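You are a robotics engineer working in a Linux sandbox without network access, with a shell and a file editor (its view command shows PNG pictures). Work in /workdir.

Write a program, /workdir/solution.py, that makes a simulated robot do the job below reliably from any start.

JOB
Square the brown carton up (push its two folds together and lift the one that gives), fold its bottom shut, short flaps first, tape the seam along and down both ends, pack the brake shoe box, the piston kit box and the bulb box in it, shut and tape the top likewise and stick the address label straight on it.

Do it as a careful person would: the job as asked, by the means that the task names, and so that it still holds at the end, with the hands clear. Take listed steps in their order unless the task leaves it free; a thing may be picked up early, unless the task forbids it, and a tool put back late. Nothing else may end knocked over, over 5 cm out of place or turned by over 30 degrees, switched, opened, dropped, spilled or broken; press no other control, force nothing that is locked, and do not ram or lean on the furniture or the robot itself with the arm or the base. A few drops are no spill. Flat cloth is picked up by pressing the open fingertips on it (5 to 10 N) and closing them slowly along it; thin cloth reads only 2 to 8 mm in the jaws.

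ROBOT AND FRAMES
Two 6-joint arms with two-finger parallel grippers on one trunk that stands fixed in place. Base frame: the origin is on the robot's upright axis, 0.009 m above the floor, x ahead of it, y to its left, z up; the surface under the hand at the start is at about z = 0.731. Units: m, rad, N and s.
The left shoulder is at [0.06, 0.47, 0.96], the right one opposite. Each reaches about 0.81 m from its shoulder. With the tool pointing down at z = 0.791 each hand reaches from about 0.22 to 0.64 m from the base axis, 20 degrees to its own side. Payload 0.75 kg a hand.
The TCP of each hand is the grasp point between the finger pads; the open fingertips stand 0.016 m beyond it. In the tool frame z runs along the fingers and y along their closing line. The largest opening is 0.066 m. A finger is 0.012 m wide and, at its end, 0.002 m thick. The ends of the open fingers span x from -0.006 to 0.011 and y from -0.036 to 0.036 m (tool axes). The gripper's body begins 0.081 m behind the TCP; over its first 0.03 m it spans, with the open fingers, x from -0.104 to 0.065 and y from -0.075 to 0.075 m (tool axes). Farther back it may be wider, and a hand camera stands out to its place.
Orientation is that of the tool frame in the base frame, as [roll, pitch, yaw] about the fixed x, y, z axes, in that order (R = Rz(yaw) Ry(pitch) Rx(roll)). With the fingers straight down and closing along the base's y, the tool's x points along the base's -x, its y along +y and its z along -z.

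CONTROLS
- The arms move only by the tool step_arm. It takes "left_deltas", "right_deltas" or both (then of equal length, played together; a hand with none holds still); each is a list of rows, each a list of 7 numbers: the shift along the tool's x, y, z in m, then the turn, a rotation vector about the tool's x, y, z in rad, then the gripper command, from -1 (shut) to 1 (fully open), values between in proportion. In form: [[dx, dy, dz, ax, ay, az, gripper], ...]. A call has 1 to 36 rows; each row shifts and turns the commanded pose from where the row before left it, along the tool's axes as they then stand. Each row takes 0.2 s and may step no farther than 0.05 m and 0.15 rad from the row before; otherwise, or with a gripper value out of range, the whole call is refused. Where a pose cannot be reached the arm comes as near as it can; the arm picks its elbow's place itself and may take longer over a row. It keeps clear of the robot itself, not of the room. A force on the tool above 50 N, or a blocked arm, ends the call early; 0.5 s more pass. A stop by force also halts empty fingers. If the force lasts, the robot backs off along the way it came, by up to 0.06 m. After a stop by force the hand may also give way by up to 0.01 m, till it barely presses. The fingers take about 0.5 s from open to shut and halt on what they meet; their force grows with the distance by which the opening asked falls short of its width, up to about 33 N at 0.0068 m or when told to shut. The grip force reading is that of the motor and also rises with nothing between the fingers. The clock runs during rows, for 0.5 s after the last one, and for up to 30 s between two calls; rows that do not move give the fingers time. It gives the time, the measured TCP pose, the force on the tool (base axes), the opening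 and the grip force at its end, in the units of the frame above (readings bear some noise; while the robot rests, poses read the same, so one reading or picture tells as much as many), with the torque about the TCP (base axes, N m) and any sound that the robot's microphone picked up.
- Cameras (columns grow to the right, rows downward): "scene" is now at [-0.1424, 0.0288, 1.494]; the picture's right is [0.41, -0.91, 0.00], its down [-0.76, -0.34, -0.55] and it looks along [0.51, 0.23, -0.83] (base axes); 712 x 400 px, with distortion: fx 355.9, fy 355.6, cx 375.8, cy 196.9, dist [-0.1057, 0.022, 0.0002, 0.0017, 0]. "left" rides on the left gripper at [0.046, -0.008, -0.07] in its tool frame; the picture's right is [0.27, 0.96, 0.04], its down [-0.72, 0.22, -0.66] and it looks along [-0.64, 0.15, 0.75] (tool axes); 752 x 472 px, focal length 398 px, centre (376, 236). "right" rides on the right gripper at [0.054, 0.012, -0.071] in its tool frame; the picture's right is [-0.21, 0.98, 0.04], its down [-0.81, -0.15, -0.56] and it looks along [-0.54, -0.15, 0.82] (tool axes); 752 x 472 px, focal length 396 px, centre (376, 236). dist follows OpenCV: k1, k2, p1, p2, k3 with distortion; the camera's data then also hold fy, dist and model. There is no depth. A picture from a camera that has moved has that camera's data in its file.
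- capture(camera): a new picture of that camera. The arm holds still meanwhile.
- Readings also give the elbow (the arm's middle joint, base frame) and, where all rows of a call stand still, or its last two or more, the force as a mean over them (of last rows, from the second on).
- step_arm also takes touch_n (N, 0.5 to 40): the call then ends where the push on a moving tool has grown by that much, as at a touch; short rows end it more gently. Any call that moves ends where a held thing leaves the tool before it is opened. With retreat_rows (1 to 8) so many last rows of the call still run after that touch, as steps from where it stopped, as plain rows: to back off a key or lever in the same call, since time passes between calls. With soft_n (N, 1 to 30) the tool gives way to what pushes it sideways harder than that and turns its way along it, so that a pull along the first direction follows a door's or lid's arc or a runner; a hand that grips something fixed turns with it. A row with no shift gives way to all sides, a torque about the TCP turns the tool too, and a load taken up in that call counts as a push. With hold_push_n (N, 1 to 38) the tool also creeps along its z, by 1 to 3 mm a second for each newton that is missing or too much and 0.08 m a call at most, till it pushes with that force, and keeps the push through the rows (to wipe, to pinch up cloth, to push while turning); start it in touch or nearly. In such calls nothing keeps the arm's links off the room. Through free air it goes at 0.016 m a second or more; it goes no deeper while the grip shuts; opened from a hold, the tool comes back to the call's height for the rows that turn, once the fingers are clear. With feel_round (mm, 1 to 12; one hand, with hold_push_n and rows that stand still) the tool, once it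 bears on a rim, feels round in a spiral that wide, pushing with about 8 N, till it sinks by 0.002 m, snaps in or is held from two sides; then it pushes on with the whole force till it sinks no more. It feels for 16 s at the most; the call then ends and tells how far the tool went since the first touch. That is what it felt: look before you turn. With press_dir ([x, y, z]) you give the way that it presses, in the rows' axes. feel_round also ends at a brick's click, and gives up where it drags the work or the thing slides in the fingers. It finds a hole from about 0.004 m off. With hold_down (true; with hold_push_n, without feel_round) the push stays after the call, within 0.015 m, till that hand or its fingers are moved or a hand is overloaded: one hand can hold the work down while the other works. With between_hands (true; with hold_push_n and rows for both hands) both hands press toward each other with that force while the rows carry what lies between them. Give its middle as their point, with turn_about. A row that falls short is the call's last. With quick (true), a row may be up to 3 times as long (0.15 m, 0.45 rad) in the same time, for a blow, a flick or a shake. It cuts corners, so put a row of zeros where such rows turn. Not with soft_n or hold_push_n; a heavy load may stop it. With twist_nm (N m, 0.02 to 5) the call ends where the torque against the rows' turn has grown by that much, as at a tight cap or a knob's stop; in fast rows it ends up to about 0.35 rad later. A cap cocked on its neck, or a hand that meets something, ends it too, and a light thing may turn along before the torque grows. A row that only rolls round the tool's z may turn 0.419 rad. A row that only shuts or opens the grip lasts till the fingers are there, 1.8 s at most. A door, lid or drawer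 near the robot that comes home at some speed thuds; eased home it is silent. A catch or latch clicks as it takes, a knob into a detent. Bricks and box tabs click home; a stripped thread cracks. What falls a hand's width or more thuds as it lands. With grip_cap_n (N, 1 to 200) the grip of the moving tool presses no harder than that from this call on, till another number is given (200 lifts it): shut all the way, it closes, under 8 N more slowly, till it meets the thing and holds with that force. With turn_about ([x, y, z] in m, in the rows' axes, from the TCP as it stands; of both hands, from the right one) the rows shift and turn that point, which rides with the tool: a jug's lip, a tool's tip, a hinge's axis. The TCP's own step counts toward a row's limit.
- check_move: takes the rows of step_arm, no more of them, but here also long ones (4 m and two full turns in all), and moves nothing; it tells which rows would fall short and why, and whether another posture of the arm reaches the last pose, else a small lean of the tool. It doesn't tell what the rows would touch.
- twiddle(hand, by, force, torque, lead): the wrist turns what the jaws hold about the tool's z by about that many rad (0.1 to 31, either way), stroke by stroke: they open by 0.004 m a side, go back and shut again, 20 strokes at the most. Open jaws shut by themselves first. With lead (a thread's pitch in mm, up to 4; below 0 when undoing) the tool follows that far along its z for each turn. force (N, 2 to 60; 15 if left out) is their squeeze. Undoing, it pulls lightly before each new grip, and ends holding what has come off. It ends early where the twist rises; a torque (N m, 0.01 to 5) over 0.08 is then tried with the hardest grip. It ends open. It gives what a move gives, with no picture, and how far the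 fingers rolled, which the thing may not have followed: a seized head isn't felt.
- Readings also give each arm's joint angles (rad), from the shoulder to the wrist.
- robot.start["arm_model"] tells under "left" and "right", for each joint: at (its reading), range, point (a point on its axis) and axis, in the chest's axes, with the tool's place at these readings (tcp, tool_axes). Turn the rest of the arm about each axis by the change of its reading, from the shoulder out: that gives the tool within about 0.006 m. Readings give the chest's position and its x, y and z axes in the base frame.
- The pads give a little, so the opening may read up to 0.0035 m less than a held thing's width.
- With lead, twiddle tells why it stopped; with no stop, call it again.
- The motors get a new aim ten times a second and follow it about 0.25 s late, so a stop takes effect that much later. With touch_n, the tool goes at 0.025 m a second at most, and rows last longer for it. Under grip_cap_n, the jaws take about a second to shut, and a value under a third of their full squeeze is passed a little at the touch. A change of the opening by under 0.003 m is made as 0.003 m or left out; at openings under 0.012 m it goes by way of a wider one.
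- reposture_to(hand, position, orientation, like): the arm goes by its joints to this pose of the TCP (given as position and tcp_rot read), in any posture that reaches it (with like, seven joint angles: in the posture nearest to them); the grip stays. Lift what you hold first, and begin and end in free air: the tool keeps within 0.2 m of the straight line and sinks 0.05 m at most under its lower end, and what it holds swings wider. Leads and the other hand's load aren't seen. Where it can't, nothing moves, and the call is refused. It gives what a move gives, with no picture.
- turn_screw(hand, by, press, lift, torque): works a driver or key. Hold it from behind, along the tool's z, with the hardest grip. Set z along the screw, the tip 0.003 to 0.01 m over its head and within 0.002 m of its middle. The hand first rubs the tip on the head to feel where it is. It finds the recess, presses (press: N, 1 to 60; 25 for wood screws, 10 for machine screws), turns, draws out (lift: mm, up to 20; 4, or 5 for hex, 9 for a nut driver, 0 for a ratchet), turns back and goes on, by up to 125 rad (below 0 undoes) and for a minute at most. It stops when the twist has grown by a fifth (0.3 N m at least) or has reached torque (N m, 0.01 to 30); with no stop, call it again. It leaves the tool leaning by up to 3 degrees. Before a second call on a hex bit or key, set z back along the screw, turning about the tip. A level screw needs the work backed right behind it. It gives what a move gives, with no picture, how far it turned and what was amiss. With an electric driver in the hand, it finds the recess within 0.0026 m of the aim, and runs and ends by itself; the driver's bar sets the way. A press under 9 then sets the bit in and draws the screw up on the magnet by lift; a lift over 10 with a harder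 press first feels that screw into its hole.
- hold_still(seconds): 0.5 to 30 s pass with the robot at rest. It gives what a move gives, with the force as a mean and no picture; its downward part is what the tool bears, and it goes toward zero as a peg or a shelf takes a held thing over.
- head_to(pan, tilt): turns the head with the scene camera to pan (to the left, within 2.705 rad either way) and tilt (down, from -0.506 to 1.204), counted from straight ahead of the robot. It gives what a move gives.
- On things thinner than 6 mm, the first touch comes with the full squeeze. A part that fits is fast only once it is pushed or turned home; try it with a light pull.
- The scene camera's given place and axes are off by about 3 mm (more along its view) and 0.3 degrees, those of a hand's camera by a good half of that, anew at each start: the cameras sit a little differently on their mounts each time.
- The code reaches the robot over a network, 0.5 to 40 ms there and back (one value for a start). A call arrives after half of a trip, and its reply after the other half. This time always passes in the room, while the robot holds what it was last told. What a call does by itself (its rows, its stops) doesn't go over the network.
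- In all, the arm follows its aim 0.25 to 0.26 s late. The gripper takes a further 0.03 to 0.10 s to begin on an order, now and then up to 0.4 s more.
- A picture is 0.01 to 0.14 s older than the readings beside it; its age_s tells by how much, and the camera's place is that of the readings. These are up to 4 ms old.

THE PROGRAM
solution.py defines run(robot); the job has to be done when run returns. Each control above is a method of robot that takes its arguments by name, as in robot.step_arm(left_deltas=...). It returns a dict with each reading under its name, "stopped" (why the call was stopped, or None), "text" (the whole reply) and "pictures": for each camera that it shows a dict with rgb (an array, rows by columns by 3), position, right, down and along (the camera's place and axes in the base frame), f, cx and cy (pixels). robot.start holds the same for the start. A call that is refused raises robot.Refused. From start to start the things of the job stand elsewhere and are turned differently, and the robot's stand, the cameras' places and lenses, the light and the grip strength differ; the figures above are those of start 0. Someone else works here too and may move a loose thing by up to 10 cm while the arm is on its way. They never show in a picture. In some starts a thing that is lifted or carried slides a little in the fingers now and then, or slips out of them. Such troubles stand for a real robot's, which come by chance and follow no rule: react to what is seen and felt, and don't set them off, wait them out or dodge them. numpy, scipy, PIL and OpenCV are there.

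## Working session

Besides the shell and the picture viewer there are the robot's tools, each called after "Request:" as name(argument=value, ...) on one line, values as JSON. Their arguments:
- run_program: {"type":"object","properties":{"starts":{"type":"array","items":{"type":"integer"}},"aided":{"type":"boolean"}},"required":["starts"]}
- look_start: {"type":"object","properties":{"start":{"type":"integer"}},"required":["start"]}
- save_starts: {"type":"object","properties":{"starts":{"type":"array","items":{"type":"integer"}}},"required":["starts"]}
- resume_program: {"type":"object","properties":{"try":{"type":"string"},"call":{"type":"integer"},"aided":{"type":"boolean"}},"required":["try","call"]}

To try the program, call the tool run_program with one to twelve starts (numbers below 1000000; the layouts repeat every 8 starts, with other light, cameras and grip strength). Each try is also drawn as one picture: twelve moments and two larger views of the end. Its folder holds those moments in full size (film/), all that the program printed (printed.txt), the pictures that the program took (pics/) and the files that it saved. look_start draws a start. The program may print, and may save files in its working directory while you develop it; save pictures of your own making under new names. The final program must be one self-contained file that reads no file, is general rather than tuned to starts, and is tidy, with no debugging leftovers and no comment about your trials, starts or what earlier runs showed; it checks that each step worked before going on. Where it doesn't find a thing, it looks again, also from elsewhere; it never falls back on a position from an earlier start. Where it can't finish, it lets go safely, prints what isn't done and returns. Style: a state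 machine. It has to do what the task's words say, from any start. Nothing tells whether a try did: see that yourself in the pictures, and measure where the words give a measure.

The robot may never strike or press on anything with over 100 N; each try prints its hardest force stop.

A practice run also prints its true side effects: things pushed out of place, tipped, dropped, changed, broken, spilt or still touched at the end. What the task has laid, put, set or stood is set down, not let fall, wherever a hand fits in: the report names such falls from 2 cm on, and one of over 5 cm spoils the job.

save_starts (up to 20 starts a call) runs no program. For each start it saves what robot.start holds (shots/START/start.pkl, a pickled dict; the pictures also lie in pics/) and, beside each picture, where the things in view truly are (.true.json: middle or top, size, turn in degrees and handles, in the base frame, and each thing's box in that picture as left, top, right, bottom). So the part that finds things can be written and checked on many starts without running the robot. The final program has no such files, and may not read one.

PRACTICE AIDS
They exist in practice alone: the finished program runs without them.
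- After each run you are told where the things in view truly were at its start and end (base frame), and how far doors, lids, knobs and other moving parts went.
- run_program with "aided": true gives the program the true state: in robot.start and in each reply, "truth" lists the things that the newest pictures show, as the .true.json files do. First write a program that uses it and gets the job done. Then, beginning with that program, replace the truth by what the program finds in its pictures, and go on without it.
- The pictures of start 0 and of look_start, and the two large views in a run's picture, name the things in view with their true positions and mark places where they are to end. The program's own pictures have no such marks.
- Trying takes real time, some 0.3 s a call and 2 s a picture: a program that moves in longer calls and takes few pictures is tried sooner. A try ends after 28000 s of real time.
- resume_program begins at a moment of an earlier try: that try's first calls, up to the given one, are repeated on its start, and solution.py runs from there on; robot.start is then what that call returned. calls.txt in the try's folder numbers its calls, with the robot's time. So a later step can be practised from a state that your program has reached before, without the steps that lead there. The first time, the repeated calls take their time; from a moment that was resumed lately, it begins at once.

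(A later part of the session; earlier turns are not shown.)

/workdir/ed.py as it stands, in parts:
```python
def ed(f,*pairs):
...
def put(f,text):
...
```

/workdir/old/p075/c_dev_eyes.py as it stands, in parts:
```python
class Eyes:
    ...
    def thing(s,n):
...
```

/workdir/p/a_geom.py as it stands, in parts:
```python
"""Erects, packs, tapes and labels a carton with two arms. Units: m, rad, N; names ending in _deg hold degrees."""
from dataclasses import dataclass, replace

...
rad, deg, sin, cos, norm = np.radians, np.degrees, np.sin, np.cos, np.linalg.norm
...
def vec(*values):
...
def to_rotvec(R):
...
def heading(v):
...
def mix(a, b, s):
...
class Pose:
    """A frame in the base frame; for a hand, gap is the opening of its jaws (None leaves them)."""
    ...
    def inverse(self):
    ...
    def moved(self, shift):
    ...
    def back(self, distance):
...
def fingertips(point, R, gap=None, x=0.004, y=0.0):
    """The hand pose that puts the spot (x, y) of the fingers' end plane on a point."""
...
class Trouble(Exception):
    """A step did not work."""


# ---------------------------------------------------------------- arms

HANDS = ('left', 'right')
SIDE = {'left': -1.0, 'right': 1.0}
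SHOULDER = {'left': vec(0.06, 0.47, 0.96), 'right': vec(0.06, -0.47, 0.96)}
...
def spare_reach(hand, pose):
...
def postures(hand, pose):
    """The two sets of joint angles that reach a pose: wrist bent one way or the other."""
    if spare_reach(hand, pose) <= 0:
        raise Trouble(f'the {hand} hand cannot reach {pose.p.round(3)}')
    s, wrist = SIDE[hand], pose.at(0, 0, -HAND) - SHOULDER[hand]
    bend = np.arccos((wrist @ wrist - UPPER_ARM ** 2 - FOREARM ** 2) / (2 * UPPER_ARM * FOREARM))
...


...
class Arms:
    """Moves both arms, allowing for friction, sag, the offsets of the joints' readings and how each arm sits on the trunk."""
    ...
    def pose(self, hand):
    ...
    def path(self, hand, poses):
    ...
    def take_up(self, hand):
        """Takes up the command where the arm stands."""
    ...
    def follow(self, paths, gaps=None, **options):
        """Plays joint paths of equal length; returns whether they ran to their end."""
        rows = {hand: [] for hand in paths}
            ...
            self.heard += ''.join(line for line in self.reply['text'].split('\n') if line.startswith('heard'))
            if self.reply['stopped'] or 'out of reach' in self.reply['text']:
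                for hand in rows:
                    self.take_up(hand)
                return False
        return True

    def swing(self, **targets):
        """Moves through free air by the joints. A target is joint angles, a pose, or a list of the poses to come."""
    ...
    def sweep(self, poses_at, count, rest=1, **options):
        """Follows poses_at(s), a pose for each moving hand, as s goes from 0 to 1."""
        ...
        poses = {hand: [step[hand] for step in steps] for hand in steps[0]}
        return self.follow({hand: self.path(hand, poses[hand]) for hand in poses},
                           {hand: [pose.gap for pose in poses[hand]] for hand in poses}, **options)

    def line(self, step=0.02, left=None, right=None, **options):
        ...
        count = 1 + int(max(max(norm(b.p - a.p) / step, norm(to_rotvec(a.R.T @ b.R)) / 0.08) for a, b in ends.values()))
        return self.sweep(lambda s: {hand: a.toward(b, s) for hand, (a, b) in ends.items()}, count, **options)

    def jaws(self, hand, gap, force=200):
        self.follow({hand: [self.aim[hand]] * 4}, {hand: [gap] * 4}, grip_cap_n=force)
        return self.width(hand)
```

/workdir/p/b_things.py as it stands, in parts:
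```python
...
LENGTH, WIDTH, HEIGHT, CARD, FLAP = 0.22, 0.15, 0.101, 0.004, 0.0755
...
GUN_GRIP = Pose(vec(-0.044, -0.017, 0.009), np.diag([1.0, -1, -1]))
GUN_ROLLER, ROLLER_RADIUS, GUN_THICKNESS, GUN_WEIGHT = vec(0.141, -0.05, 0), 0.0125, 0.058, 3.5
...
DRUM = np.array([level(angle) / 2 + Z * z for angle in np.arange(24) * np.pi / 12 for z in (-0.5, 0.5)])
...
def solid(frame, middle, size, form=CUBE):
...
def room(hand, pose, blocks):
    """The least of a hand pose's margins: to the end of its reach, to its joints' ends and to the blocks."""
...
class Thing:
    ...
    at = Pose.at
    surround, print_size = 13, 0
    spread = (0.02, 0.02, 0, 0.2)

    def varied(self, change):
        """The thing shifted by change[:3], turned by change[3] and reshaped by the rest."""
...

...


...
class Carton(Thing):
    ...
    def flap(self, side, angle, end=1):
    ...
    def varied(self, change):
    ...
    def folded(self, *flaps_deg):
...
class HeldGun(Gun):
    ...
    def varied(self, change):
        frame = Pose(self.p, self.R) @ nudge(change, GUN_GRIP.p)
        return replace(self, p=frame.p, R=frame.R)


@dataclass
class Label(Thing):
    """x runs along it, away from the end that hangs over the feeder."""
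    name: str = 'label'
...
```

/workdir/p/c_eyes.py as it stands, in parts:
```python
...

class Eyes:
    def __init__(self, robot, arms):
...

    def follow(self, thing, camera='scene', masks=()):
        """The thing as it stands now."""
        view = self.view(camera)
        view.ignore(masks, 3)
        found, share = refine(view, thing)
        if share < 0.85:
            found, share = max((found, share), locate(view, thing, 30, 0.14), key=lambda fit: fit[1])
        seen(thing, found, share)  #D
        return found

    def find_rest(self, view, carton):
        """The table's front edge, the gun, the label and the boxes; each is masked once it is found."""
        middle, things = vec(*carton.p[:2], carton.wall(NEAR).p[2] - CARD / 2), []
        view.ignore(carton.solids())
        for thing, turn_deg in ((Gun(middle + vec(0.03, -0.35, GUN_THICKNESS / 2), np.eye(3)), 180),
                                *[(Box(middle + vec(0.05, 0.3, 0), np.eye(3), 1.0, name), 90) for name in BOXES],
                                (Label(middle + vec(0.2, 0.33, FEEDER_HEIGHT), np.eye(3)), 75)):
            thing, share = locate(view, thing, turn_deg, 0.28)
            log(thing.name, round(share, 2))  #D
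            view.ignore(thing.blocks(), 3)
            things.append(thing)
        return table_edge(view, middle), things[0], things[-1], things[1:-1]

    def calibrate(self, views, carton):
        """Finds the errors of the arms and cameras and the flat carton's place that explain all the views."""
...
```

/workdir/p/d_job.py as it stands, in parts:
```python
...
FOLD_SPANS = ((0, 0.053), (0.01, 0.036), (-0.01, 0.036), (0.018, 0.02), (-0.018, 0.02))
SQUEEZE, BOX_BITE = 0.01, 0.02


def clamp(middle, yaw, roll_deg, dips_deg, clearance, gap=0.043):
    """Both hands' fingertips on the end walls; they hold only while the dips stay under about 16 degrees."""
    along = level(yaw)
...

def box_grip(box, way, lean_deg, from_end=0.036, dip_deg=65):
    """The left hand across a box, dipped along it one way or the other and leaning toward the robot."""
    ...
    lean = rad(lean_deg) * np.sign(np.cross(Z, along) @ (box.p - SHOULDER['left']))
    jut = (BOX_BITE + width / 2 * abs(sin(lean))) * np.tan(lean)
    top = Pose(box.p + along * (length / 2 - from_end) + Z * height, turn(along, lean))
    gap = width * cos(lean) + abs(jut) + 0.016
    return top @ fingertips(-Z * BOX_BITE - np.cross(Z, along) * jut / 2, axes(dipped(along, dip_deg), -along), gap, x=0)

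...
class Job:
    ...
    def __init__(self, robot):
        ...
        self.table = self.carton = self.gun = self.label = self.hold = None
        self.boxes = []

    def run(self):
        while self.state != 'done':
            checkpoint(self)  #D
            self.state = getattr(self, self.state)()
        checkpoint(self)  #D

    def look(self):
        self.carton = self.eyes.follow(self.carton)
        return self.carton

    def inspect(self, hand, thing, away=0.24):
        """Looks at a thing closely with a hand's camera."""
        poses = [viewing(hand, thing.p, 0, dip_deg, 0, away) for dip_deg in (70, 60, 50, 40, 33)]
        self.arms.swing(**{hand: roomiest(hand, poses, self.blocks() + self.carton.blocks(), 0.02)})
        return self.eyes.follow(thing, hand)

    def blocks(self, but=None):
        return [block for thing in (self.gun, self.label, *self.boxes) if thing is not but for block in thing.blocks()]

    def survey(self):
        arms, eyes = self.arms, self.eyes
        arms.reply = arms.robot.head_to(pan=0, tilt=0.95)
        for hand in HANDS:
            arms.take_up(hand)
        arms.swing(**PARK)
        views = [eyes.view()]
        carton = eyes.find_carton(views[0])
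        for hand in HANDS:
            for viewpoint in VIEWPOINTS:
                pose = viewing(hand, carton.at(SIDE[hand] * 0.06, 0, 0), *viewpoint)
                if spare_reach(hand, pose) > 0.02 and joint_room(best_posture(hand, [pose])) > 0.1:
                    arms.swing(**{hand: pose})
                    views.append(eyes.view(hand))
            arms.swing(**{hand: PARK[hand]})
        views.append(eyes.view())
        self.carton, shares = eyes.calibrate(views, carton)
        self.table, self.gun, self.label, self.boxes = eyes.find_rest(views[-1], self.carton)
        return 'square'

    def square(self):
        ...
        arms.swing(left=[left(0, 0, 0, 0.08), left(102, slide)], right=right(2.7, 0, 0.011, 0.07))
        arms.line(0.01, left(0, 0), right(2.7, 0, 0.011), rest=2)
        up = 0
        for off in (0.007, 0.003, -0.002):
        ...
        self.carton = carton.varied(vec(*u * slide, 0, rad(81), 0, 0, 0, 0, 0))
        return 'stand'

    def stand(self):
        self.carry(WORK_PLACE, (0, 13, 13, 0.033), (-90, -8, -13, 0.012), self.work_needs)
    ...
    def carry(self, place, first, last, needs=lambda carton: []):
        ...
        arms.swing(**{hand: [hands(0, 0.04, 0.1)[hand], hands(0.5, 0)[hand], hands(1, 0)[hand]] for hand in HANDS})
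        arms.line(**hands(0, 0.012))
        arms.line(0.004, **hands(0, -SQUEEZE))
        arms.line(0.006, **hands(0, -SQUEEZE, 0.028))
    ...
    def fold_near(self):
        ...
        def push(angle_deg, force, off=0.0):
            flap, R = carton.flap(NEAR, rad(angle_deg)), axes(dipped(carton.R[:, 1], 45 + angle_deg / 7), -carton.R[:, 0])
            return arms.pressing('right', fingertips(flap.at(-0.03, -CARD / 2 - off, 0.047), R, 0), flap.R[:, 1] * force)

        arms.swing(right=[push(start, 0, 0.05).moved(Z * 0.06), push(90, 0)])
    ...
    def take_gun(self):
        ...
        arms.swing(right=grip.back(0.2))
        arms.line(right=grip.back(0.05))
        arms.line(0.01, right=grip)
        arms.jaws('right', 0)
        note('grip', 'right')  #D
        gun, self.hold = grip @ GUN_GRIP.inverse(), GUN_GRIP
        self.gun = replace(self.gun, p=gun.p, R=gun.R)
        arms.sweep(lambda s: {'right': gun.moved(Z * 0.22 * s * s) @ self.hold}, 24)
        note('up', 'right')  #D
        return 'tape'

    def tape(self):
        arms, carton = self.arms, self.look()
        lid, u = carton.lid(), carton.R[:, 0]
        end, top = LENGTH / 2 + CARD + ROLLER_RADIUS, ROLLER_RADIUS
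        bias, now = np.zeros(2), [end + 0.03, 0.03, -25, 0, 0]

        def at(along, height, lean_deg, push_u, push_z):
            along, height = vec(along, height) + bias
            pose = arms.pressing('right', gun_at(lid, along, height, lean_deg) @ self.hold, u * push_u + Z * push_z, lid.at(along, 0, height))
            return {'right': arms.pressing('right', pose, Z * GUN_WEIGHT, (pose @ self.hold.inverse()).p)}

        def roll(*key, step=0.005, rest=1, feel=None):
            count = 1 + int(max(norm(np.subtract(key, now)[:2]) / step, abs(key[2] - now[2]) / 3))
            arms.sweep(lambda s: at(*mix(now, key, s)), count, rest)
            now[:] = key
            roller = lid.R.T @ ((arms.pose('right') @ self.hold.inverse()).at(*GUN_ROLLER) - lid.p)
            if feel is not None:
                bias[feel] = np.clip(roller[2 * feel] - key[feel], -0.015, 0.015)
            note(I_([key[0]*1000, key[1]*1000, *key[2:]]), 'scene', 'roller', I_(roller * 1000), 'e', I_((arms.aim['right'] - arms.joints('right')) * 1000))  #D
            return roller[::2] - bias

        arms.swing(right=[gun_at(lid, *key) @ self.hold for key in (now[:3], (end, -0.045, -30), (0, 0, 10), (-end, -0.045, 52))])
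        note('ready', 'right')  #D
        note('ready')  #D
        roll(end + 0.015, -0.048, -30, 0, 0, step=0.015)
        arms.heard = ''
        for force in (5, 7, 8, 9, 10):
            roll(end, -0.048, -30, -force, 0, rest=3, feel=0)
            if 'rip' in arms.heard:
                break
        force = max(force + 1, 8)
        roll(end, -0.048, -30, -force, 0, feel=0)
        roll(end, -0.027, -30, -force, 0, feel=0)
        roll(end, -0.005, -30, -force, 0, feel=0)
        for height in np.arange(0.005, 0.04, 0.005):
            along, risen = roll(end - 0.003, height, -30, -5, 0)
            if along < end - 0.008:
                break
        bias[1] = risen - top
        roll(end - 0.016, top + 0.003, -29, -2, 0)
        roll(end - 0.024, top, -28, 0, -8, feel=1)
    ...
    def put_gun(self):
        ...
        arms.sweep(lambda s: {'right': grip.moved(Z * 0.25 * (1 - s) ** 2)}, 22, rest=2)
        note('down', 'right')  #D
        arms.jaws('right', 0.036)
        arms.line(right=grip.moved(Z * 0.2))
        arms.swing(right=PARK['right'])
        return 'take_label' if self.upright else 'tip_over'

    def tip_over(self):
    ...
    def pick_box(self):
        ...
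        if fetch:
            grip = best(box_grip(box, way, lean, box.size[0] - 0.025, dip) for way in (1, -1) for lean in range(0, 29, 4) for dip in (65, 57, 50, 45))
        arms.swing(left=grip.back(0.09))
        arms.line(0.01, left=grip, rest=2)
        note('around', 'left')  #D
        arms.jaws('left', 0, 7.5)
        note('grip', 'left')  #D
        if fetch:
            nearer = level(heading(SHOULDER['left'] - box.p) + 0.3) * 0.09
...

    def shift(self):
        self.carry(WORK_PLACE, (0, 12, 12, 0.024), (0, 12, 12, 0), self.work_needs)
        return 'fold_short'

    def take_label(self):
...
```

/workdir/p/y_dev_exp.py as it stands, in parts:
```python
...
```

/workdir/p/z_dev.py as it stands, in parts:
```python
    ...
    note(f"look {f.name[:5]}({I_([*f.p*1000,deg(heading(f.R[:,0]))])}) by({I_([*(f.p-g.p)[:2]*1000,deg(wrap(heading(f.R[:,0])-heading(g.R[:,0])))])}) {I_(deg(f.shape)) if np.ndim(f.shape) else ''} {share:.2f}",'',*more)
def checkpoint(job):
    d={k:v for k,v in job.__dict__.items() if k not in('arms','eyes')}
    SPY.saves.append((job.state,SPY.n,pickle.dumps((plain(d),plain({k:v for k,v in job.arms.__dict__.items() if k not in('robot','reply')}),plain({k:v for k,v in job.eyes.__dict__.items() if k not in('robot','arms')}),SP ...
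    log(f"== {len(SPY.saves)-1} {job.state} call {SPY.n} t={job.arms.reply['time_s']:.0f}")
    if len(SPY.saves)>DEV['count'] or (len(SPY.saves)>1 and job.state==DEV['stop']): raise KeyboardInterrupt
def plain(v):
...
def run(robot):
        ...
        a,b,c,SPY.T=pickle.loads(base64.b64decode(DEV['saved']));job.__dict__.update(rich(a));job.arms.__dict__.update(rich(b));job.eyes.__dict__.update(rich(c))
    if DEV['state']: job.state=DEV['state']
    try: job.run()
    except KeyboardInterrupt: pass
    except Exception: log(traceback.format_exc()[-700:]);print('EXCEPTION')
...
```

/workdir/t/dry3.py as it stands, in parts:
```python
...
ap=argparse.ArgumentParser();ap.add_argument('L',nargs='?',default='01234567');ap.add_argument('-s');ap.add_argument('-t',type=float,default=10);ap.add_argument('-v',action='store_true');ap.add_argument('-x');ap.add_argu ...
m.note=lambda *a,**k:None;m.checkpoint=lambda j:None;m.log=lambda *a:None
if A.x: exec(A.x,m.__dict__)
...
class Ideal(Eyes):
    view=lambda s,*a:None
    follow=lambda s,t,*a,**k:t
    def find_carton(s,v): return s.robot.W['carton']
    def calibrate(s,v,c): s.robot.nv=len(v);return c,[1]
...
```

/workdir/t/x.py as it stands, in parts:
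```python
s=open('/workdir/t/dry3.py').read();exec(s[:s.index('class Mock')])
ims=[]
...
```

Request:
resume_program(try="085_start12", call=260, aided=true)

```text
start 12: the program ran to its end; ended at 442 s after 13 calls; force stops 0; side effects: none; picture: runs/087_start12/film.png
truly, at the start (base frame, m): brown carton middle [0.413, -0.099, 0.747], turned -83.0 degrees; brake shoe box middle [0.404, 0.141, 0.767], turned -93.0 degrees; brown carton inside top [0.369, -0.105, 0.824], turned -83.0 degrees; piston kit box middle [0.57, 0.072, 0.769], turned 48.0 degrees; bulb box middle [0.506, 0.171, 0.765], turned 95.0 degrees; address label middle [0.685, 0.166, 0.82], turned -104.0 degrees; brown carton front bottom flap middle [0.325, -0.11, 0.747], turned to 0.0 degrees (shut 90.0, open 0.0); brown carton left bottom flap middle [0.324, -0.075, 0.754], turned to 0.0 degrees (shut 90.0, open 0.0); brown carton back bottom flap middle [0.344, -0.259, 0.756], turned to 0.0 degrees (shut 90.0, open 0.0); brown carton left wall middle [0.408, -0.064, 0.754], turned to 2.0 degrees (shut 90.0, open 0.0); brown carton back wall middle [0.432, -0.248, 0.756], turned to 178.0 degrees (shut 90.0, open 0.0); brown carton left top flap middle [0.493, -0.054, 0.754], turned to 0.0 degrees (shut 90.0, open 0.0); brown carton front top flap middle [0.501, -0.088, 0.747], turned to 0.0 degrees (shut 90.0, open 0.0); brown carton back top flap middle [0.52, -0.237, 0.756], turned to 0.0 degrees (shut 90.0, open 0.0); red tape gun middle [0.387, -0.441, 0.774], turned -45.0 degrees
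truly, at the end (base frame, m): brown carton middle [0.333, -0.13, 0.872], turned -52.0 degrees; brake shoe box middle [0.404, 0.141, 0.767], turned -93.0 degrees; brown carton inside top [0.394, -0.083, 0.916], turned -52.0 degrees; piston kit box middle [0.57, 0.072, 0.769], turned 48.0 degrees; bulb box middle [0.506, 0.171, 0.765], turned 95.0 degrees; address label middle [0.685, 0.166, 0.82], turned -104.0 degrees; brown carton right bottom flap middle [0.442, -0.143, 0.919], turned to 90.0 degrees (shut 90.0, open 0.0); brown carton front bottom flap middle [0.363, -0.106, 0.922], turned to 90.3 degrees (shut 90.0, open 0.0); brown carton right wall middle [0.464, -0.174, 0.872], turned to 87.4 degrees (shut 90.0, open 0.0); brown carton back bottom flap middle [0.428, -0.065, 0.922], turned to 90.3 degrees (shut 90.0, open 0.0); red tape gun middle [0.386, -0.442, 0.774], turned -46.0 degrees; brown carton left bottom flap middle [0.349, -0.028, 0.919], turned to 90.0 degrees (shut 90.0, open 0.0); brown carton right top flap middle [0.464, -0.174, 0.787], turned to 0.1 degrees (shut 90.0, open 0.0); brown carton front top flap middle [0.333, -0.129, 0.783], turned to 1.1 degrees (shut 90.0, open 0.0); brown carton back wall middle [0.458, -0.041, 0.872], turned to 92.6 degrees (shut 90.0, open 0.0); brown carton left wall middle [0.328, 0.003, 0.872], turned to 87.4 degrees (shut 90.0, open 0.0)
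truly, parts that move: brown carton front bottom flap turns from 90 (shut) to 0 (open) degrees: 0 at the start, 0 to 90.3 on the way, 90.3 at the end; brown carton left bottom flap turns from 90 (shut) to 0 (open) degrees: 0 at the start, 0 to 90 on the way, 90 at the end; brown carton back bottom flap turns from 90 (shut) to 0 (open) degrees: 0 at the start, 0 to 90.3 on the way, 90.3 at the end; brown carton left wall turns from 90 (shut) to 0 (open) degrees: 2 at the start, 2 to 87.5 on the way, 87.4 at the end; brown carton back wall turns from 90 (shut) to 0 (open) degrees: 178 at the start, 92.5 to 178 on the way, 92.6 at the end; brown carton left top flap turns from 90 (shut) to 0 (open) degrees: 0 at the start, 0 to 0 on the way, -0 at the end; brown carton front top flap turns from 90 (shut) to 0 (open) degrees: 0 at the start, 0 to 7 on the way, 1.1 at the end; brown carton back top flap turns from 90 (shut) to 0 (open) degrees: 0 at the start, 0 to 0.2 on the way, 0.2 at the end
```

```bash
cd /workdir && ./LD | cut -c1-200; python3 t/v.py -i=-2: -s 0.8 -n 2
```

```text
== 0 exp call 260 t=412
  [0] down l(-1,-1,-1) w0 r(2,-1,0) w22 | sq87 bb90 bf90 br90 bro(333,-130,872)-52/90
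  [1] look carto(395,-87,872,-53) by(1,1,1) 87,90,85,86,90,2 0.88 r(-1,1,1) w36 | bl90
  [2] wall l(-2,0,1) w66 r(0,1,1) w66 | 
  [3] wall | 
== 1 done call 273 t=442
```

View /workdir/t/a.png

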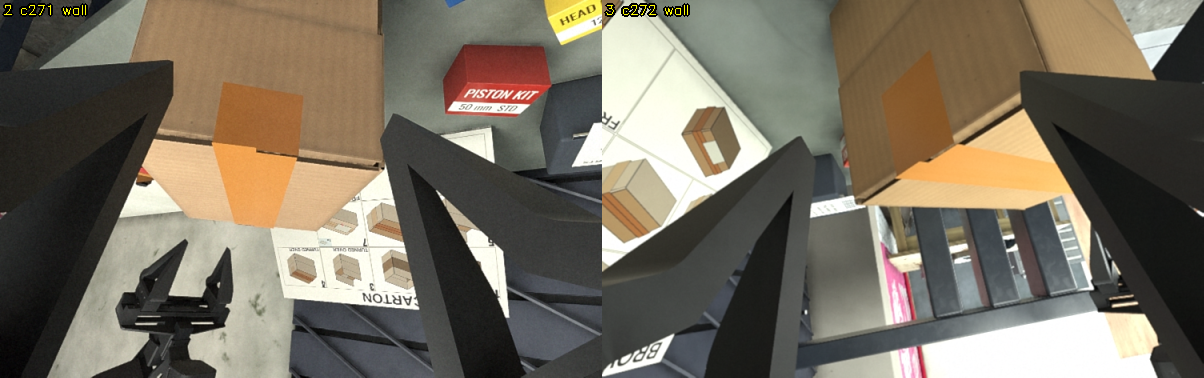

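```bash
cd /workdir && rm p/y_dev_exp.py; cat > t/g4.py <<'E'
exec(open('/workdir/t/h.py').read())
L=shots('087');ims=[]
for l in L[-2:]:
    v=mkview(l);c=rich(l['job'])['carton'].folded(90,90,90,90);c2,sh=refine(v,c);print(diff(c2,c),sh,deg(c2.shape).round());lid=c.lid();s=SIDE[v.name]
    d,w=np.meshgrid(np.arange(-.08,.12,.0005),np.arange(-.05,.05,.0005))
    P=solid(lid,0,1,np.stack([s*(LENGTH/2+CARD-np.maximum(d,0))+w/np.tan(c.shape[0]),w,np.minimum(d,0)],-1).reshape(-1,3))
    px=v.project(P).reshape(*d.shape,2).astype(np.float32);im=cv2.remap(v.raw[...,::-1],px[...,0],px[...,1],cv2.INTER_CUBIC)
    f=im.astype(float)+1;t=f[...,0]/f[...,2]
    print(v.name,(np.median(t[70:130],0)/np.median(np.r_[t[:30],t[-30:]],0))[::10].round(2))
    for x in range(-80,120,20): cv2.line(im,((x+80)*2,0),((x+80)*2,20),(255,255,0),1)
    ims.append(im)
grid(ims,2)
E
OPENBLAS_NUM_THREADS=1 python3 t/g4.py
```

```text
d(2,-3,0) 0.2 0.7564766839378239 [89. 92. 90. 90. 90. -0.]
left [1.01 1.   0.99 0.99 0.99 1.   1.   0.99 0.83 0.57 0.57 0.57 0.57 0.56 0.54 0.55 0.56 0.56 0.54 0.54 0.55 0.55 0.56 0.56 0.56 0.56 0.56 0.57 0.57 0.58 0.58 0.58 0.59 0.59 0.59 0.6  0.6  0.6  0.61
 0.61]
d(3,1,0) -0.6 0.948905109489051 [88. 90. 90. 88. 90.  0.]
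right [0.99 1.   1.01 1.   0.61 0.6  0.61 0.62 0.62 0.62 0.62 0.62 0.63 0.66 0.66 0.63 0.71 0.66 0.61 0.63 0.64 0.65 0.67 0.68 0.68 0.69 0.69 0.69 0.7  0.7  0.61 0.62 0.61 0.6  0.61 0.59 0.6  0.61 0.59
 0.6 ]
```

View /workdir/t/a.png

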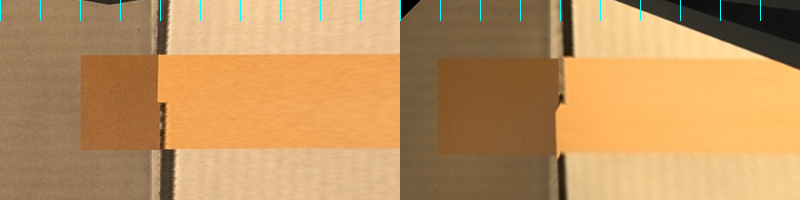

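```bash
cd /workdir && cat > /tmp/e.py <<'E'
from ed import *
put('c_eyes.py','''
def refine(view, thing, *more_views):
    """Fits a thing's outline to pictures, and gives the share of the outline that is found there."""
    basis = np.diag(thing.spread)[np.nonzero(thing.spread)]
    x = np.zeros(len(basis))

    def misfit(values):
        corners = np.vstack(thing.varied(values @ basis).solids())
        return np.concatenate([edges.misfit(corners) for edges in found])

    for close, distant in ((20, 8), (14, 6), (8, 4), (4, 2.5), (2.5, 2.5)):
        found = [each.edges(thing.varied(x @ basis), close if each.name in HANDS else distant) for each in (view, *more_views)]
        x = solve(misfit, x, (close if view.name in HANDS else distant) / 4)
    return thing.varied(x @ basis), np.sum(np.abs(misfit(x)) < 1.25) / max(20, sum(edges.sought for edges in found))
''')
ed('b_things.py',"""        return replace(self, p=frame.p, R=frame.R)
""","""        return replace(self, p=frame.p, R=frame.R)

    def solids(self):
        handle, roll = super().solids()
        return [handle, roll[DRUM[:, 0] < -0.2], roll]
""")
E
PYTHONPATH=. python3 /tmp/e.py; cat > t/g1.py <<'E'
exec(open('/workdir/t/h.py').read())
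ims=[]
for r,i,j in (('084',3,4),('084',5,6),('085',44,43)):
    L=shots(r);l=L[i];v=mkview(l);v.blind[:]=0;s=mkview(L[j])
    a=Arms(Fake(l['r']));a.offset=l['off'];a.seat=rich(l['seat']);H=a.pose('right')
    P=H@GUN_GRIP.inverse();g=HeldGun(P.p,P.R);t0=time.time()
    tint=np.clip(v.tint(g),0,0.06)-0.03
    g=max((g.varied(vec(x,0,z,0,p,0)) for x in np.arange(-.008,.009,.004) for z in np.arange(-.008,.017,.004) for p in rad(range(-12,31,3))),key=lambda g:tint[v.cover(g.solids()[:2])>0].sum())
    for more in ((),(s,)):
        f,share=refine(v,g,*more)
        I=Pose(f.p,f.R).inverse()@H
        print(I_(I.p*1000),deg(to_rotvec(I.R@GUN_GRIP.R)).round(1),round(share,2),round(time.time()-t0,1))
    ims+=[draw(v,f,s=0.5),draw(s,f,s=1,crop=(376,236))]
grid(ims[::2]+ims[1::2],3)
E
OPENBLAS_NUM_THREADS=1 python3 t/g1.py
```

```text
-34,-18,-1 [-0.7  7.  -0.9] 0.28 0.2
-34,-18,-1 [-0.1  6.9 -0.8] 0.31 0.3
-45,-18,9 [-1.3 -0.8 -0.1] 0.56 0.2
-45,-17,9 [-1.2 -0.6 -0. ] 0.6 0.3
-46,-17,10 [-1.1  3.4  2.2] 0.64 0.2
-46,-17,10 [-1.2  3.3  2.2] 0.6 0.3
```

View /workdir/t/a.png

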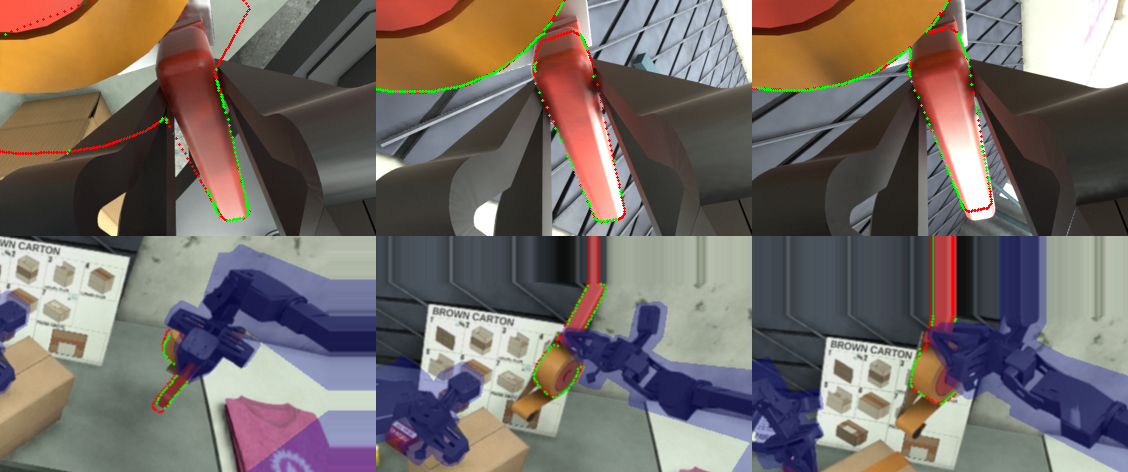

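```bash
cd /workdir && grep -h 'STOP' runs/*/log.txt | sed -E 's/[0-9.]+/N/g' | sort | uniq -c | sort -rn | cut -c1-330 | head -8; grep -l 'left the tool' runs/*/log.txt | tr '\n' ' '; grep -h '^ *note' runs/*/log.txt | grep -v heard | sed -E 's/[0-9.]+/N/g; s/(left|right)/H/g' | cut -c1-200| sort | uniq -c | sort -rn | head -8; grep -h -B2 -A1 'left the tool' runs/07*/log.txt | cut -c1-200 | head -12
```

```text
     19   STOP N stopped in row N (right hand): the force on the tool passed its limit at N N (the readings are from after the stop); the commanded pose is now the measured one
     14   STOP N stopped in row N (right hand): the arm was blocked; the commanded pose is now the measured one
      6   STOP N stopped in row N (left hand): the force on the tool passed its limit at N N (the readings are from after the stop); the commanded pose is now the measured one
      4   STOP N stopped in row N (left hand): the arm was blocked; the commanded pose is now the measured one
      2   STOP N stopped in row N (left hand): the held thing left the tool; the commanded pose is now the measured one
      1 STOP stopped in row N (right hand): the held thing left the tool; the commanded pose is now the measured one
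      1 STOP stopped in row N (right hand): the force on the tool passed its limit at N N (the readings are from after the stop); the commanded pose is now the measured one
      1 STOP stopped in row N (right hand): the arm was blocked (hand on something outside); the commanded pose is now the measured one
runs/037_start3/log.txt runs/048_start3/log.txt runs/060_start3/log.txt      15   note N ['H hand out of reach, approached as far as the arm can: row N (row N: joint N at its end (N is at the shoulder); short by N m and N rad)']
     11    note ['H hand out of reach, approached as far as the arm can: row N (row N: joint N at its end (N is at the shoulder); short by N m and N rad)']
     10   note N ["H hand out of reach, approached as far as the arm can: row N (row N: the arm would meet the robot's body; short by N m and N rad)"]
      9    note ['stops so far: N, the hardest at N N']
      1   note N ['stopped (H hand): the force on the tool passed its limit at N N (the readings are from after the stop) (hand on the other arm); the commanded pose is now the measured one']
      1   note N ['H hand out of reach, approached as far as the arm can: row N (row N: the arm would meet the other arm; short by N m and N rad)', 'the H wrist leant on something, up to N N']
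      1   note N ["H hand out of reach, approached as far as the arm can: row N (row N: the arm can't take that pose from this posture; short by N m and N rad)"]
      1    note ['stops so far: N, the hardest at N N', 'stopped in row N (H hand): the force on the tool passed its limit at N N (the readings are from after the stop); the commanded pose is now the measured
```

```bash
cd /workdir && mkdir -p old/p087 && cp p/*.py old/p087/ && cat > /tmp/e.py <<'E'
from ed import *
ed('a_geom.py','''    """A step did not work."""
''','''    """A step did not work."""


def require(condition, trouble):
    if not condition:
        raise Trouble(trouble)
''',
"""    if spare_reach(hand, pose) <= 0:
        raise Trouble(f'the {hand} hand cannot reach {pose.p.round(3)}')
""","""    require(spare_reach(hand, pose) > 0, f'the {hand} hand cannot reach that far')
""",
'''"""Plays joint paths of equal length; returns whether they ran to their end."""''','''"""Plays joint paths of equal length."""''',
"""                    self.take_up(hand)
                return False
        return True
""","""                    self.take_up(hand)
                require(not stopped, stopped)
                return
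""",
"            if self.reply['stopped'] or 'out of reach'","            stopped = self.reply['stopped']\n            if stopped or 'out of reach'",
"""        return self.follow({hand: self.path(hand, poses[hand]) for hand in poses},
                           {hand""","""        self.follow({hand: self.path(hand, poses[hand]) for hand in poses},
                    {hand""",
"        return self.sweep(lambda","        self.sweep(lambda",
"from dataclasses import","from collections import Counter\nfrom dataclasses import",
"""        return self.width(hand)
""",'''        return self.width(hand)

    def withdraw(self, hand, back, clear):
        """Draws a hand back along its fingers and up toward a clear height, as far as it reaches."""
        start = self.pose(hand).back(back)
        for share in (0, 0.5, 1):
            pose = start.moved(Z * share * max(0, clear - start.p[2]))
            if room(hand, pose, []) > 0:
                self.line(0.012, **{hand: pose})
''')
ed('b_things.py',"""    def solids(self):
        handle, roll = super().solids()
        return [handle, roll[DRUM[:, 0] < -0.2], roll]
""","""    def solids(self):
        handle, roll = super().solids()
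        return [handle, roll[DRUM[:, 0] < -0.2]]
""")
put('c_eyes.py','''
    def follow(self, thing, camera='scene', masks=()):
        """The thing as it stands now; if it is not where it was, it is sought around there, also with the head turned."""
        for attempt in range(3 if camera == 'scene' else 1):
            if attempt:
                self.face(thing.p, attempt)
            view = self.view(camera)
            view.ignore(masks, 3)
            found, share = refine(view, thing)
            if share < 0.85:
                found, share = max((found, share), locate(view, thing, 30 + 75 * attempt, 0.14 + 0.08 * attempt), key=lambda fit: fit[1])
            seen(thing, found, share)  #D
            if attempt:
                self.face()
            if share > thing.likeness:
                return found
        raise Trouble(f'the {thing.name} is not to be seen as it should stand')

    def confirm(self, thing, camera='scene'):
        """Makes sure, just before a touch, that nobody has moved the thing."""
        found, share = refine(self.view(camera), thing)
        seen(thing, found, share, 'confirm')  #D
        require(share > 0.7 * thing.likeness and norm(found.p - thing.p) < 0.008, f'the {thing.name} has moved')
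''')
ed('c_eyes.py',"""    def find_carton(""",'''    def face(self, point=None, attempt=0):
        """Turns the head to a point, or straight ahead."""
        self.arms.reply = self.robot.head_to(pan=0.0 if point is None else float(heading(point)), tilt=(0.95, 0.85, 1.05)[attempt % 3])

    def find_carton(''',
"""class Eyes:""",'''def tape_runs(view, start, end, across):
    """Whether a line is taped all along: the tape is much less blue than the card beside it."""
    points = np.linspace(start, end, 2 + int(norm(end - start) / 0.006))[:, None] + np.linspace(-0.05, 0.05, 21)[:, None] * across
    pixels = view.project(points.reshape(-1, 3))
    red, blue = (sample(view.rgb[..., plane], pixels, order=1).reshape(-1, 21) for plane in (0, 2))
    paleness = blue / (red + 1)
    share = np.median(paleness[:, 8:13], axis=1) / np.median(paleness[:, np.r_[:3, -3:0]])
    log('  tape', I_(share * 100))  #D
    return np.all(share < 0.85)


class Eyes:''')
ed('b_things.py',"    surround, print_size = 13, 0\n","    surround, print_size, likeness = 13, 0, 0.55\n")
put('d_job.py','''
    def run(self):
        while self.state != 'done':
            checkpoint(self)  #D
            try:
                self.state = getattr(self, self.state)()
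            except (Trouble, self.arms.robot.Refused) as trouble:
                print(f'{self.state}: {trouble}')
                note(f'TROUBLE {trouble}')  #D
                self.troubles[self.state] += 1
                self.failed = self.failed if self.state == 'recover' else self.state
                self.state = 'recover' if self.troubles['recover'] < 4 else 'give_up'
        checkpoint(self)  #D

    def recover(self):
        """Frees and parks the hands, and goes back far enough to try the failed step again."""
        arms = self.arms
        clear = PARK['left'].p[2] - 0.08
        has_gun = self.hold is not None and arms.width('right') > 0.015
        if self.failed in ('fold_far', 'fold_near'):
            arms.jaws('left', 0.03)
        arms.withdraw('right', *((0, clear + 0.15) if has_gun else (0.04, clear)))
        arms.swing(right=arms.aim['right'] * (0.3, 1, 1, 1, 1, 1))
        arms.withdraw('left', 0.04, clear)
        if has_gun:
            self.put_gun()
        self.hold = None
        arms.swing(**PARK)
        return STEP_BACK.get(self.failed, self.failed) if self.troubles[self.failed] < 4 else 'give_up'

    def give_up(self):
        print('Not done: ' + '; '.join(self.to_do))
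        return 'done'
''')
ed('d_job.py',"        self.boxes = []\n","        self.boxes = []\n        self.failed, self.troubles, self.to_do = None, Counter(), list(STEPS)\n",
"SQUEEZE, BOX_BITE = 0.01, 0.02\n","""SQUEEZE, BOX_BITE = 0.01, 0.02
STEPS = ('square the carton up', 'shut and tape the bottom', 'pack the boxes', 'shut and tape the top', 'stick the label on')
STEP_BACK = {'fold_near': 'fold_far', 'hold_flaps': 'fold_far', 'take_gun': 'fold_far', 'tape': 'fold_far', 'put_gun': 'check_tape',
             'check_tape': 'fold_far', 'check_square': 'square'}
""",
"        arms.reply = arms.robot.head_to(pan=0, tilt=0.95)\n","        eyes.face(attempt=self.troubles['survey'])\n",
"""        self.table, self.gun, self.label, self.boxes = eyes.find_rest(views[-1], self.carton)
""","""        log('shares', I_(np.array(shares) * 100))  #D
        require(min(shares[0], shares[-1], np.median(shares)) > 0.55, 'the pictures of the flat carton do not agree')
        self.table, self.gun, self.label, self.boxes = eyes.find_rest(views[-1], self.carton)
        eyes.face()
""",
"""        arms.line(0.01, left(0, 0), right(2.7, 0, 0.011), rest=2)
""","""        self.eyes.confirm(carton)
        arms.line(0.01, left(0, 0), right(2.7, 0, 0.011), rest=2)
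""",
"""        return 'stand'

    def stand""","""        return 'check_square'

    def check_square(self):
        require(self.look().shape[0] > rad(68), 'the carton has sprung back')
        self.to_do.pop(0)
        return 'stand'

    def stand""",
"""        arms.line(**hands(0, 0.012))
""","""        self.eyes.confirm(carton)
        arms.line(**hands(0, 0.012))
""",
"""            return arms.pressing('right', fingertips(flap.at(-0.03, -CARD / 2 - off, 0.047), R, 0), flap.R[:, 1] * force)
""","""            along, lever = mix((-0.058, 0.063), (-0.025, 0.047), np.interp(angle_deg, [50, 90], [0, 1]))
            return arms.pressing('right', fingertips(flap.at(along, -CARD / 2 - off, lever), R, 0), flap.R[:, 1] * force)
""",
"""        arms.line(right=grip.back(0.05))
        arms.line(0.01, right=grip)
        arms.jaws('right', 0)
        note('grip', 'right')  #D
""","""        arms.line(right=grip.back(0.09))
        self.eyes.confirm(self.gun, 'right')
        arms.line(0.01, right=grip)
        require(0.018 < arms.jaws('right', 0) < 0.025, 'the jaws have missed the handle of the tape gun')
""",
"        note('up', 'right')  #D\n","        require(arms.width('right') > 0.018, 'the tape gun has slipped out')\n",
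"        note('down', 'right')  #D\n        arms.jaws('right', 0.036)\n","        arms.jaws('right', 0.036)\n        self.hold = None\n",
"""        return 'take_label' if self.upright else 'tip_over'
""","""        return 'check_tape'

    def check_tape(self):
        arms, lid = self.arms, self.look().lid()
        on_top = tape_runs(self.eyes.view(), lid.at(-0.102, 0, 0), lid.at(0.102, 0, 0), lid.R[:, 1])
        edges = {hand: lid.at(SIDE[hand] * (LENGTH / 2 + CARD), 0, 0) for hand in HANDS}
        arms.swing(**{hand: viewing(hand, edges[hand] - Z * 0.03, aside_deg, 38, 0, 0.22) for hand, aside_deg in zip(HANDS, (0, 50))})
        on_ends = [tape_runs(self.eyes.view(hand), edge - Z * 0.01, edge - Z * 0.032, lid.R[:, 1]) for hand, edge in edges.items()]
        arms.swing(**PARK)
        require(on_top and all(on_ends), 'the tape does not run along the whole seam and down both ends')
        self.to_do.pop(0)
        return 'take_label' if self.upright else 'tip_over'
""",
"def box_grip(box, way, lean_deg, from_end=0.036, dip_deg=65):","def box_grip(box, way, lean_deg, from_end=0.036, dip_deg=65, bite=BOX_BITE):",
"jut = (BOX_BITE + width","jut = (bite + width","top @ fingertips(-Z * BOX_BITE","top @ fingertips(-Z * bite",
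"box.size[0] - 0.025, dip) for way in (1, -1) for lean in range(0, 29, 4) for dip in (65, 57, 50, 45))","box.size[0] - 0.025, dip, bite) for bite in (BOX_BITE, 0.014)\n                        for way in (1, -1) for lean in range(0, 29, 2) for dip in (65, 80, 55, 45))",
"""        arms.line(0.01, left=grip, rest=2)
        note('around', 'left')  #D
        arms.jaws('left', 0, 7.5)
        note('grip', 'left')  #D
""","""        self.eyes.confirm(box, 'left')
        arms.line(0.01, left=grip, rest=2)
        note('around', None)  #D
        require(abs(arms.jaws('left', 0, 7.5) - box.size[1]) < 0.009, f'the jaws have missed the {box.name}')
        note('grip', 'left')  #D
""",
"    def shift(self):\n        self.carry(WORK_PLACE, (0, 12, 12, 0.024), (0, 12, 12, 0), self.work_needs)\n","    def shift(self):\n        self.carry(WORK_PLACE, (0, 12, 12, 0.024), (0, 12, 12, 0), self.work_needs)\n        self.to_do.pop(0)\n")
put('d_job.py','''
    def tape(self):
        """Rolls up the right end, along the seam and down the left end, and tips the gun onto its blade to cut."""
        arms, carton = self.arms, self.look()
        lid, u = carton.lid(), carton.R[:, 0]
        end, top = LENGTH / 2 + CARD + ROLLER_RADIUS, ROLLER_RADIUS
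        bias, now = np.zeros(2), [end + 0.03, 0.03, -30, 0, 0]

        def at(along, height, lean_deg, push_u, push_z):
            along, height = vec(along, height) + bias
            pose = arms.pressing('right', gun_at(lid, along, height, lean_deg) @ self.hold, u * push_u + Z * push_z, lid.at(along, 0, height))
            return {'right': arms.pressing('right', pose, Z * GUN_WEIGHT, (pose @ self.hold.inverse()).p)}

        def roll(*key, step=0.005, rest=1, feel=None):
            count = 1 + int(max(norm(np.subtract(key, now)[:2]) / step, abs(key[2] - now[2]) / 3))
            arms.sweep(lambda s: at(*mix(now, key, s)), count, rest)
            now[:] = key
            roller = lid.R.T @ ((arms.pose('right') @ self.hold.inverse()).at(*GUN_ROLLER) - lid.p)
            TAPE.append(f"{I_([key[0]*1000, key[1]*1000])}>{I_(roller * 1000 - vec(key[0], 0, key[1]) * 1000)}{'!' * (arms.width('right') > 0.0226)}{''.join(w[0] for w in ' '.join(SPY.snd).split())}"); SPY.snd = []  #D
            if feel is not None:
                bias[feel] = roller[2 * feel] - key[feel]
                require(abs(bias[feel]) < 0.02, 'the roller does not find the carton')

        arms.swing(right=[gun_at(lid, *key) @ self.hold for key in (now[:3], (end, -0.04, -42), (0, 0, 10), (-end, -0.04, 60))])
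        note('ready', 'right')  #D
        roll(end + 0.015, -0.041, -42, 0, 0, step=0.015)
        arms.heard = ''
        for height, force in ((-0.041, 5.5), (-0.039, 6.5), (-0.035, 7)):
            if 'rip' not in arms.heard:
                roll(end, height, -42, -force, 0, rest=4, feel=0)
        roll(end, -0.022, -42, -6, 0, rest=2, feel=0)
        roll(end, -0.002, -42, -6, 0, rest=2)
        roll(end - 0.003, top + 0.008, -32, -3, 0)
        bias[0] /= 2
        roll(end - 0.016, top + 0.006, -26, -1, 0)
        roll(end - 0.024, top, -22, 0, -6, feel=1)
        roll(0.07, top, -15, 0, -6, feel=1)
        arms.line(0.01, left=arms.pose('left').moved(Z * 0.04 - u * 0.01))
        arms.swing(left=steady(lid, 0.03))
        arms.line(0.005, left=arms.pressing('left', steady(lid, 0), -Z * 16))
        note('hold')  #D
        roll(0, top, 8, 0, -6, feel=1)
        roll(-0.06, top, 25, 0, -6, feel=1)
        roll(-0.105, top, 40, 0, -5, feel=1)
        bias[0] = 0
        roll(-end - 0.004, top - 0.003, 52, 0, -3)
        roll(-end - 0.004, -0.015, 62, 0, 0)
        roll(-end, -0.016, 62, 5.5, 0, rest=3, feel=0)
        roll(-end, -0.036, 62, 5.5, 0, rest=2, feel=0)
        roll(-end, -0.056, 62, 5.5, 0, rest=2)
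        note('end')  #D
        roll(-end, -0.053, 35, 4, 0)
        roll(-end - 0.025, -0.05, 25, 0, 0)
        roll(-end - 0.04, 0.06, 15, 0, 0, step=0.012)
        roll(0.1, 0.1, 0, 0, 0, step=0.02)
        arms.line(0.01, left=steady(lid, 0.05))
        return 'put_gun'
''')
ed('z_dev.py',"def checkpoint(job):\n","TAPE=[]\ndef checkpoint(job):\n    if TAPE: log('  roll',*TAPE);TAPE.clear()\n",
"if len(SPY.saves)>DEV['count'] or","if len(SPY.saves)>DEV['count'] or sum(job.troubles.values())>DEV['troubles'] or")
s=open('/workdir/mk2').read();s=s.replace("ap.add_argument('-w'","ap.add_argument('-t',type=int,default=0);ap.add_argument('-w'").replace("D=dict(call=0,","D=dict(troubles=a.t,call=0,");open('/workdir/mk2','w').write(s)
s=open('/workdir/t/dry3.py').read()
s=s.replace("    view=lambda s,*a:None\n","    view=confirm=lambda s,*a:None\n").replace("m.log=lambda *a:None","m.log=lambda *a:None;m.tape_runs=lambda *a:True;m.SPY=types.SimpleNamespace(snd=[])")
open('/workdir/t/dry3.py','w').write(s)
ed('z_dev.py',"    if DEV['state']: job.state=DEV['state']\n","    if DEV['state']: job.state=DEV['state']\n    job.troubles=Counter()\n")
E
PYTHONPATH=. python3 /tmp/e.py; export OPENBLAS_NUM_THREADS=1; python3 t/dry3.py -t 5 | cut -c1-220
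```

```text
L0 t=859 views 18 (385,-85,-63) (413,-80,-75) (317,-40,-80) (385,-85,-66)
  square: r.f-gun 2@39, r.cam-gun 4@39, l.q2 4@46, l.cam-bul 4@50
  hold_flaps: r.f-l.f -3@17, r.rail-l.motor 5@17, r.cam-l.rail -2@17
  tip_over: l.wrist-deck 4@20
  place_box^: l.cam-flap -1@11, l.rail-flap 3@11, l.cam-wall -1@11, l.wrist-flap -1@11
  pick_box^: l.f-feeder 2@17
  hold_flaps^: r.f-l.f -3@17, r.rail-l.motor 5@17, r.cam-l.rail -2@17
  tape^: r.rail-deck -13@48
  take_label^: l.f-feeder -2@7
L1 t=872 views 20 (355,-55,-66) (363,-53,-86) (350,-40,-100) (355,-55,-66)
  square: r.cam-gun 4@39, l.q6 -2@48, l.jump -12@51, r.reach 4@53
  hold_flaps: r.f-l.f -3@17, r.rail-l.motor 4@20, r.cam-l.rail -2@17
  tip_over: l.rail-deck -8@19
  place_box^: l.cam-flap -1@11, l.rail-flap 3@11, l.cam-wall -1@11, l.wrist-flap 1@11
  pick_box^: l.f-table 1@17
  shift^: r.cam-gun -11@26
  hold_flaps^: r.f-l.f -3@17, r.rail-l.motor 4@20, r.cam-l.rail -2@17
  tape^: r.q2 3@48, r.rail-deck -5@48
  take_label^: l.f-feeder -2@7
L2 t=865 views 18 (385,-85,-63) (380,-80,-86) (367,-40,-90) (385,-85,-66)
  square: r.f-gun -1@35, r.cam-gun 4@39
  hold_flaps: r.f-l.f -3@17, r.rail-l.motor 5@17, r.cam-l.rail -2@17
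  place_box^: l.cam-flap -1@10, l.rail-flap 3@11, l.cam-wall -1@11, l.wrist-flap 1@11
  pick_box^: l.f-feeder 1@17, l.f-table 2@17
  hold_flaps^: r.f-l.f -3@17, r.rail-l.motor 5@17, r.cam-l.rail -2@17
  tape^: r.rail-deck -11@48
  take_label^: l.f-feeder -2@7
L3 t=870 views 20 (375,-65,-66) (397,-53,-86) (367,-40,-90) (375,-65,-66)
  square: r.reach 4@53
  hold_flaps: r.f-l.f -3@17, r.rail-l.motor 5@17, r.cam-l.rail -2@17
  place_box^: l.cam-flap -1@11, l.rail-flap 3@11, l.cam-wall -1@11, l.wrist-flap 1@11
  pick_box^: l.f-feeder 1@17
  hold_flaps^: r.f-l.f -3@17, r.rail-l.motor 5@17, r.cam-l.rail -2@17
  tape^: r.rail-deck -16@48, r.q2 4@48
  take_label^: l.f-feeder -2@7
L4 t=881 views 16 (385,-85,-63) (380,-80,-86) (317,-60,-80) (385,-85,-63)
  square: r.f-gun -3@35, r.cam-gun 4@39, l.cam-bra 3@50
  hold_flaps: r.f-l.f -3@17, r.rail-l.motor 5@17, r.cam-l.rail -2@17
  place_box^: l.cam-flap -1@14, l.rail-flap 3@11, l.cam-wall -1@11, l.wrist-flap -0@11
  hold_flaps^: r.f-l.f -3@17, r.rail-l.motor 5@17, r.cam-l.rail -2@17
  tape^: r.rail-deck -8@48
  take_label^: l.f-feeder -2@7
L5 t=894 views 18 (385,-85,-63) (397,-80,-75) (367,-40,-80) (385,-85,-63)
  hold_flaps: r.f-l.f -3@17, r.rail-l.motor 5@17, r.cam-l.rail -2@17
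  place_box^: l.cam-flap -1@10, l.rail-flap 3@11, l.cam-wall -1@11, l.wrist-flap -1@11
  pick_box^: l.f-table 3@17
  hold_flaps^: r.f-l.f -3@17, r.rail-l.motor 5@17, r.cam-l.rail -2@17
  tape^: r.rail-deck -6@48
  take_label^: l.f-feeder -2@7
L6 t=869 views 16 (385,-85,-63) (380,-107,-86) (333,-40,-80) (385,-85,-66)
  square: l.reach 2@33, l.q2 -0@46, r.cam-gun 4@40, l.cam-bul 1@50, l.cam-bra 2@50
  hold_flaps: r.f-l.f -3@17, r.rail-l.motor 5@17, r.cam-l.rail -2@17
  place_box^: l.cam-flap -1@11, l.rail-flap 3@11, l.cam-wall -1@11, l.wrist-flap 1@11
  pick_box^: l.f-table 4@17, l.f-feeder -0@17
  hold_flaps^: r.f-l.f -3@17, r.rail-l.motor 5@17, r.cam-l.rail -2@17
  tape^: r.rail-deck -10@48
  take_label^: l.motor-wall 3@6, l.f-feeder -2@7
L7 t=854 views 16 (395,-105,-60) (380,-80,-86) (300,-80,-90) (385,-85,-66)
  square: l.q2 0@46
  hold_flaps: r.f-l.f -3@17, r.rail-l.motor 5@17, r.cam-l.rail -2@17
  tip_over: r.rail-gun 5@19
  place_box^: l.cam-flap -1@10, l.rail-flap 3@10, l.cam-wall -1@11, l.wrist-flap -1@11
  hold_flaps^: r.f-l.f -3@17, r.rail-l.motor 5@17, r.cam-l.rail -2@17
  tape^: r.rail-deck -11@48
  take_label^: l.motor-wall 3@6, l.f-feeder -2@7
```

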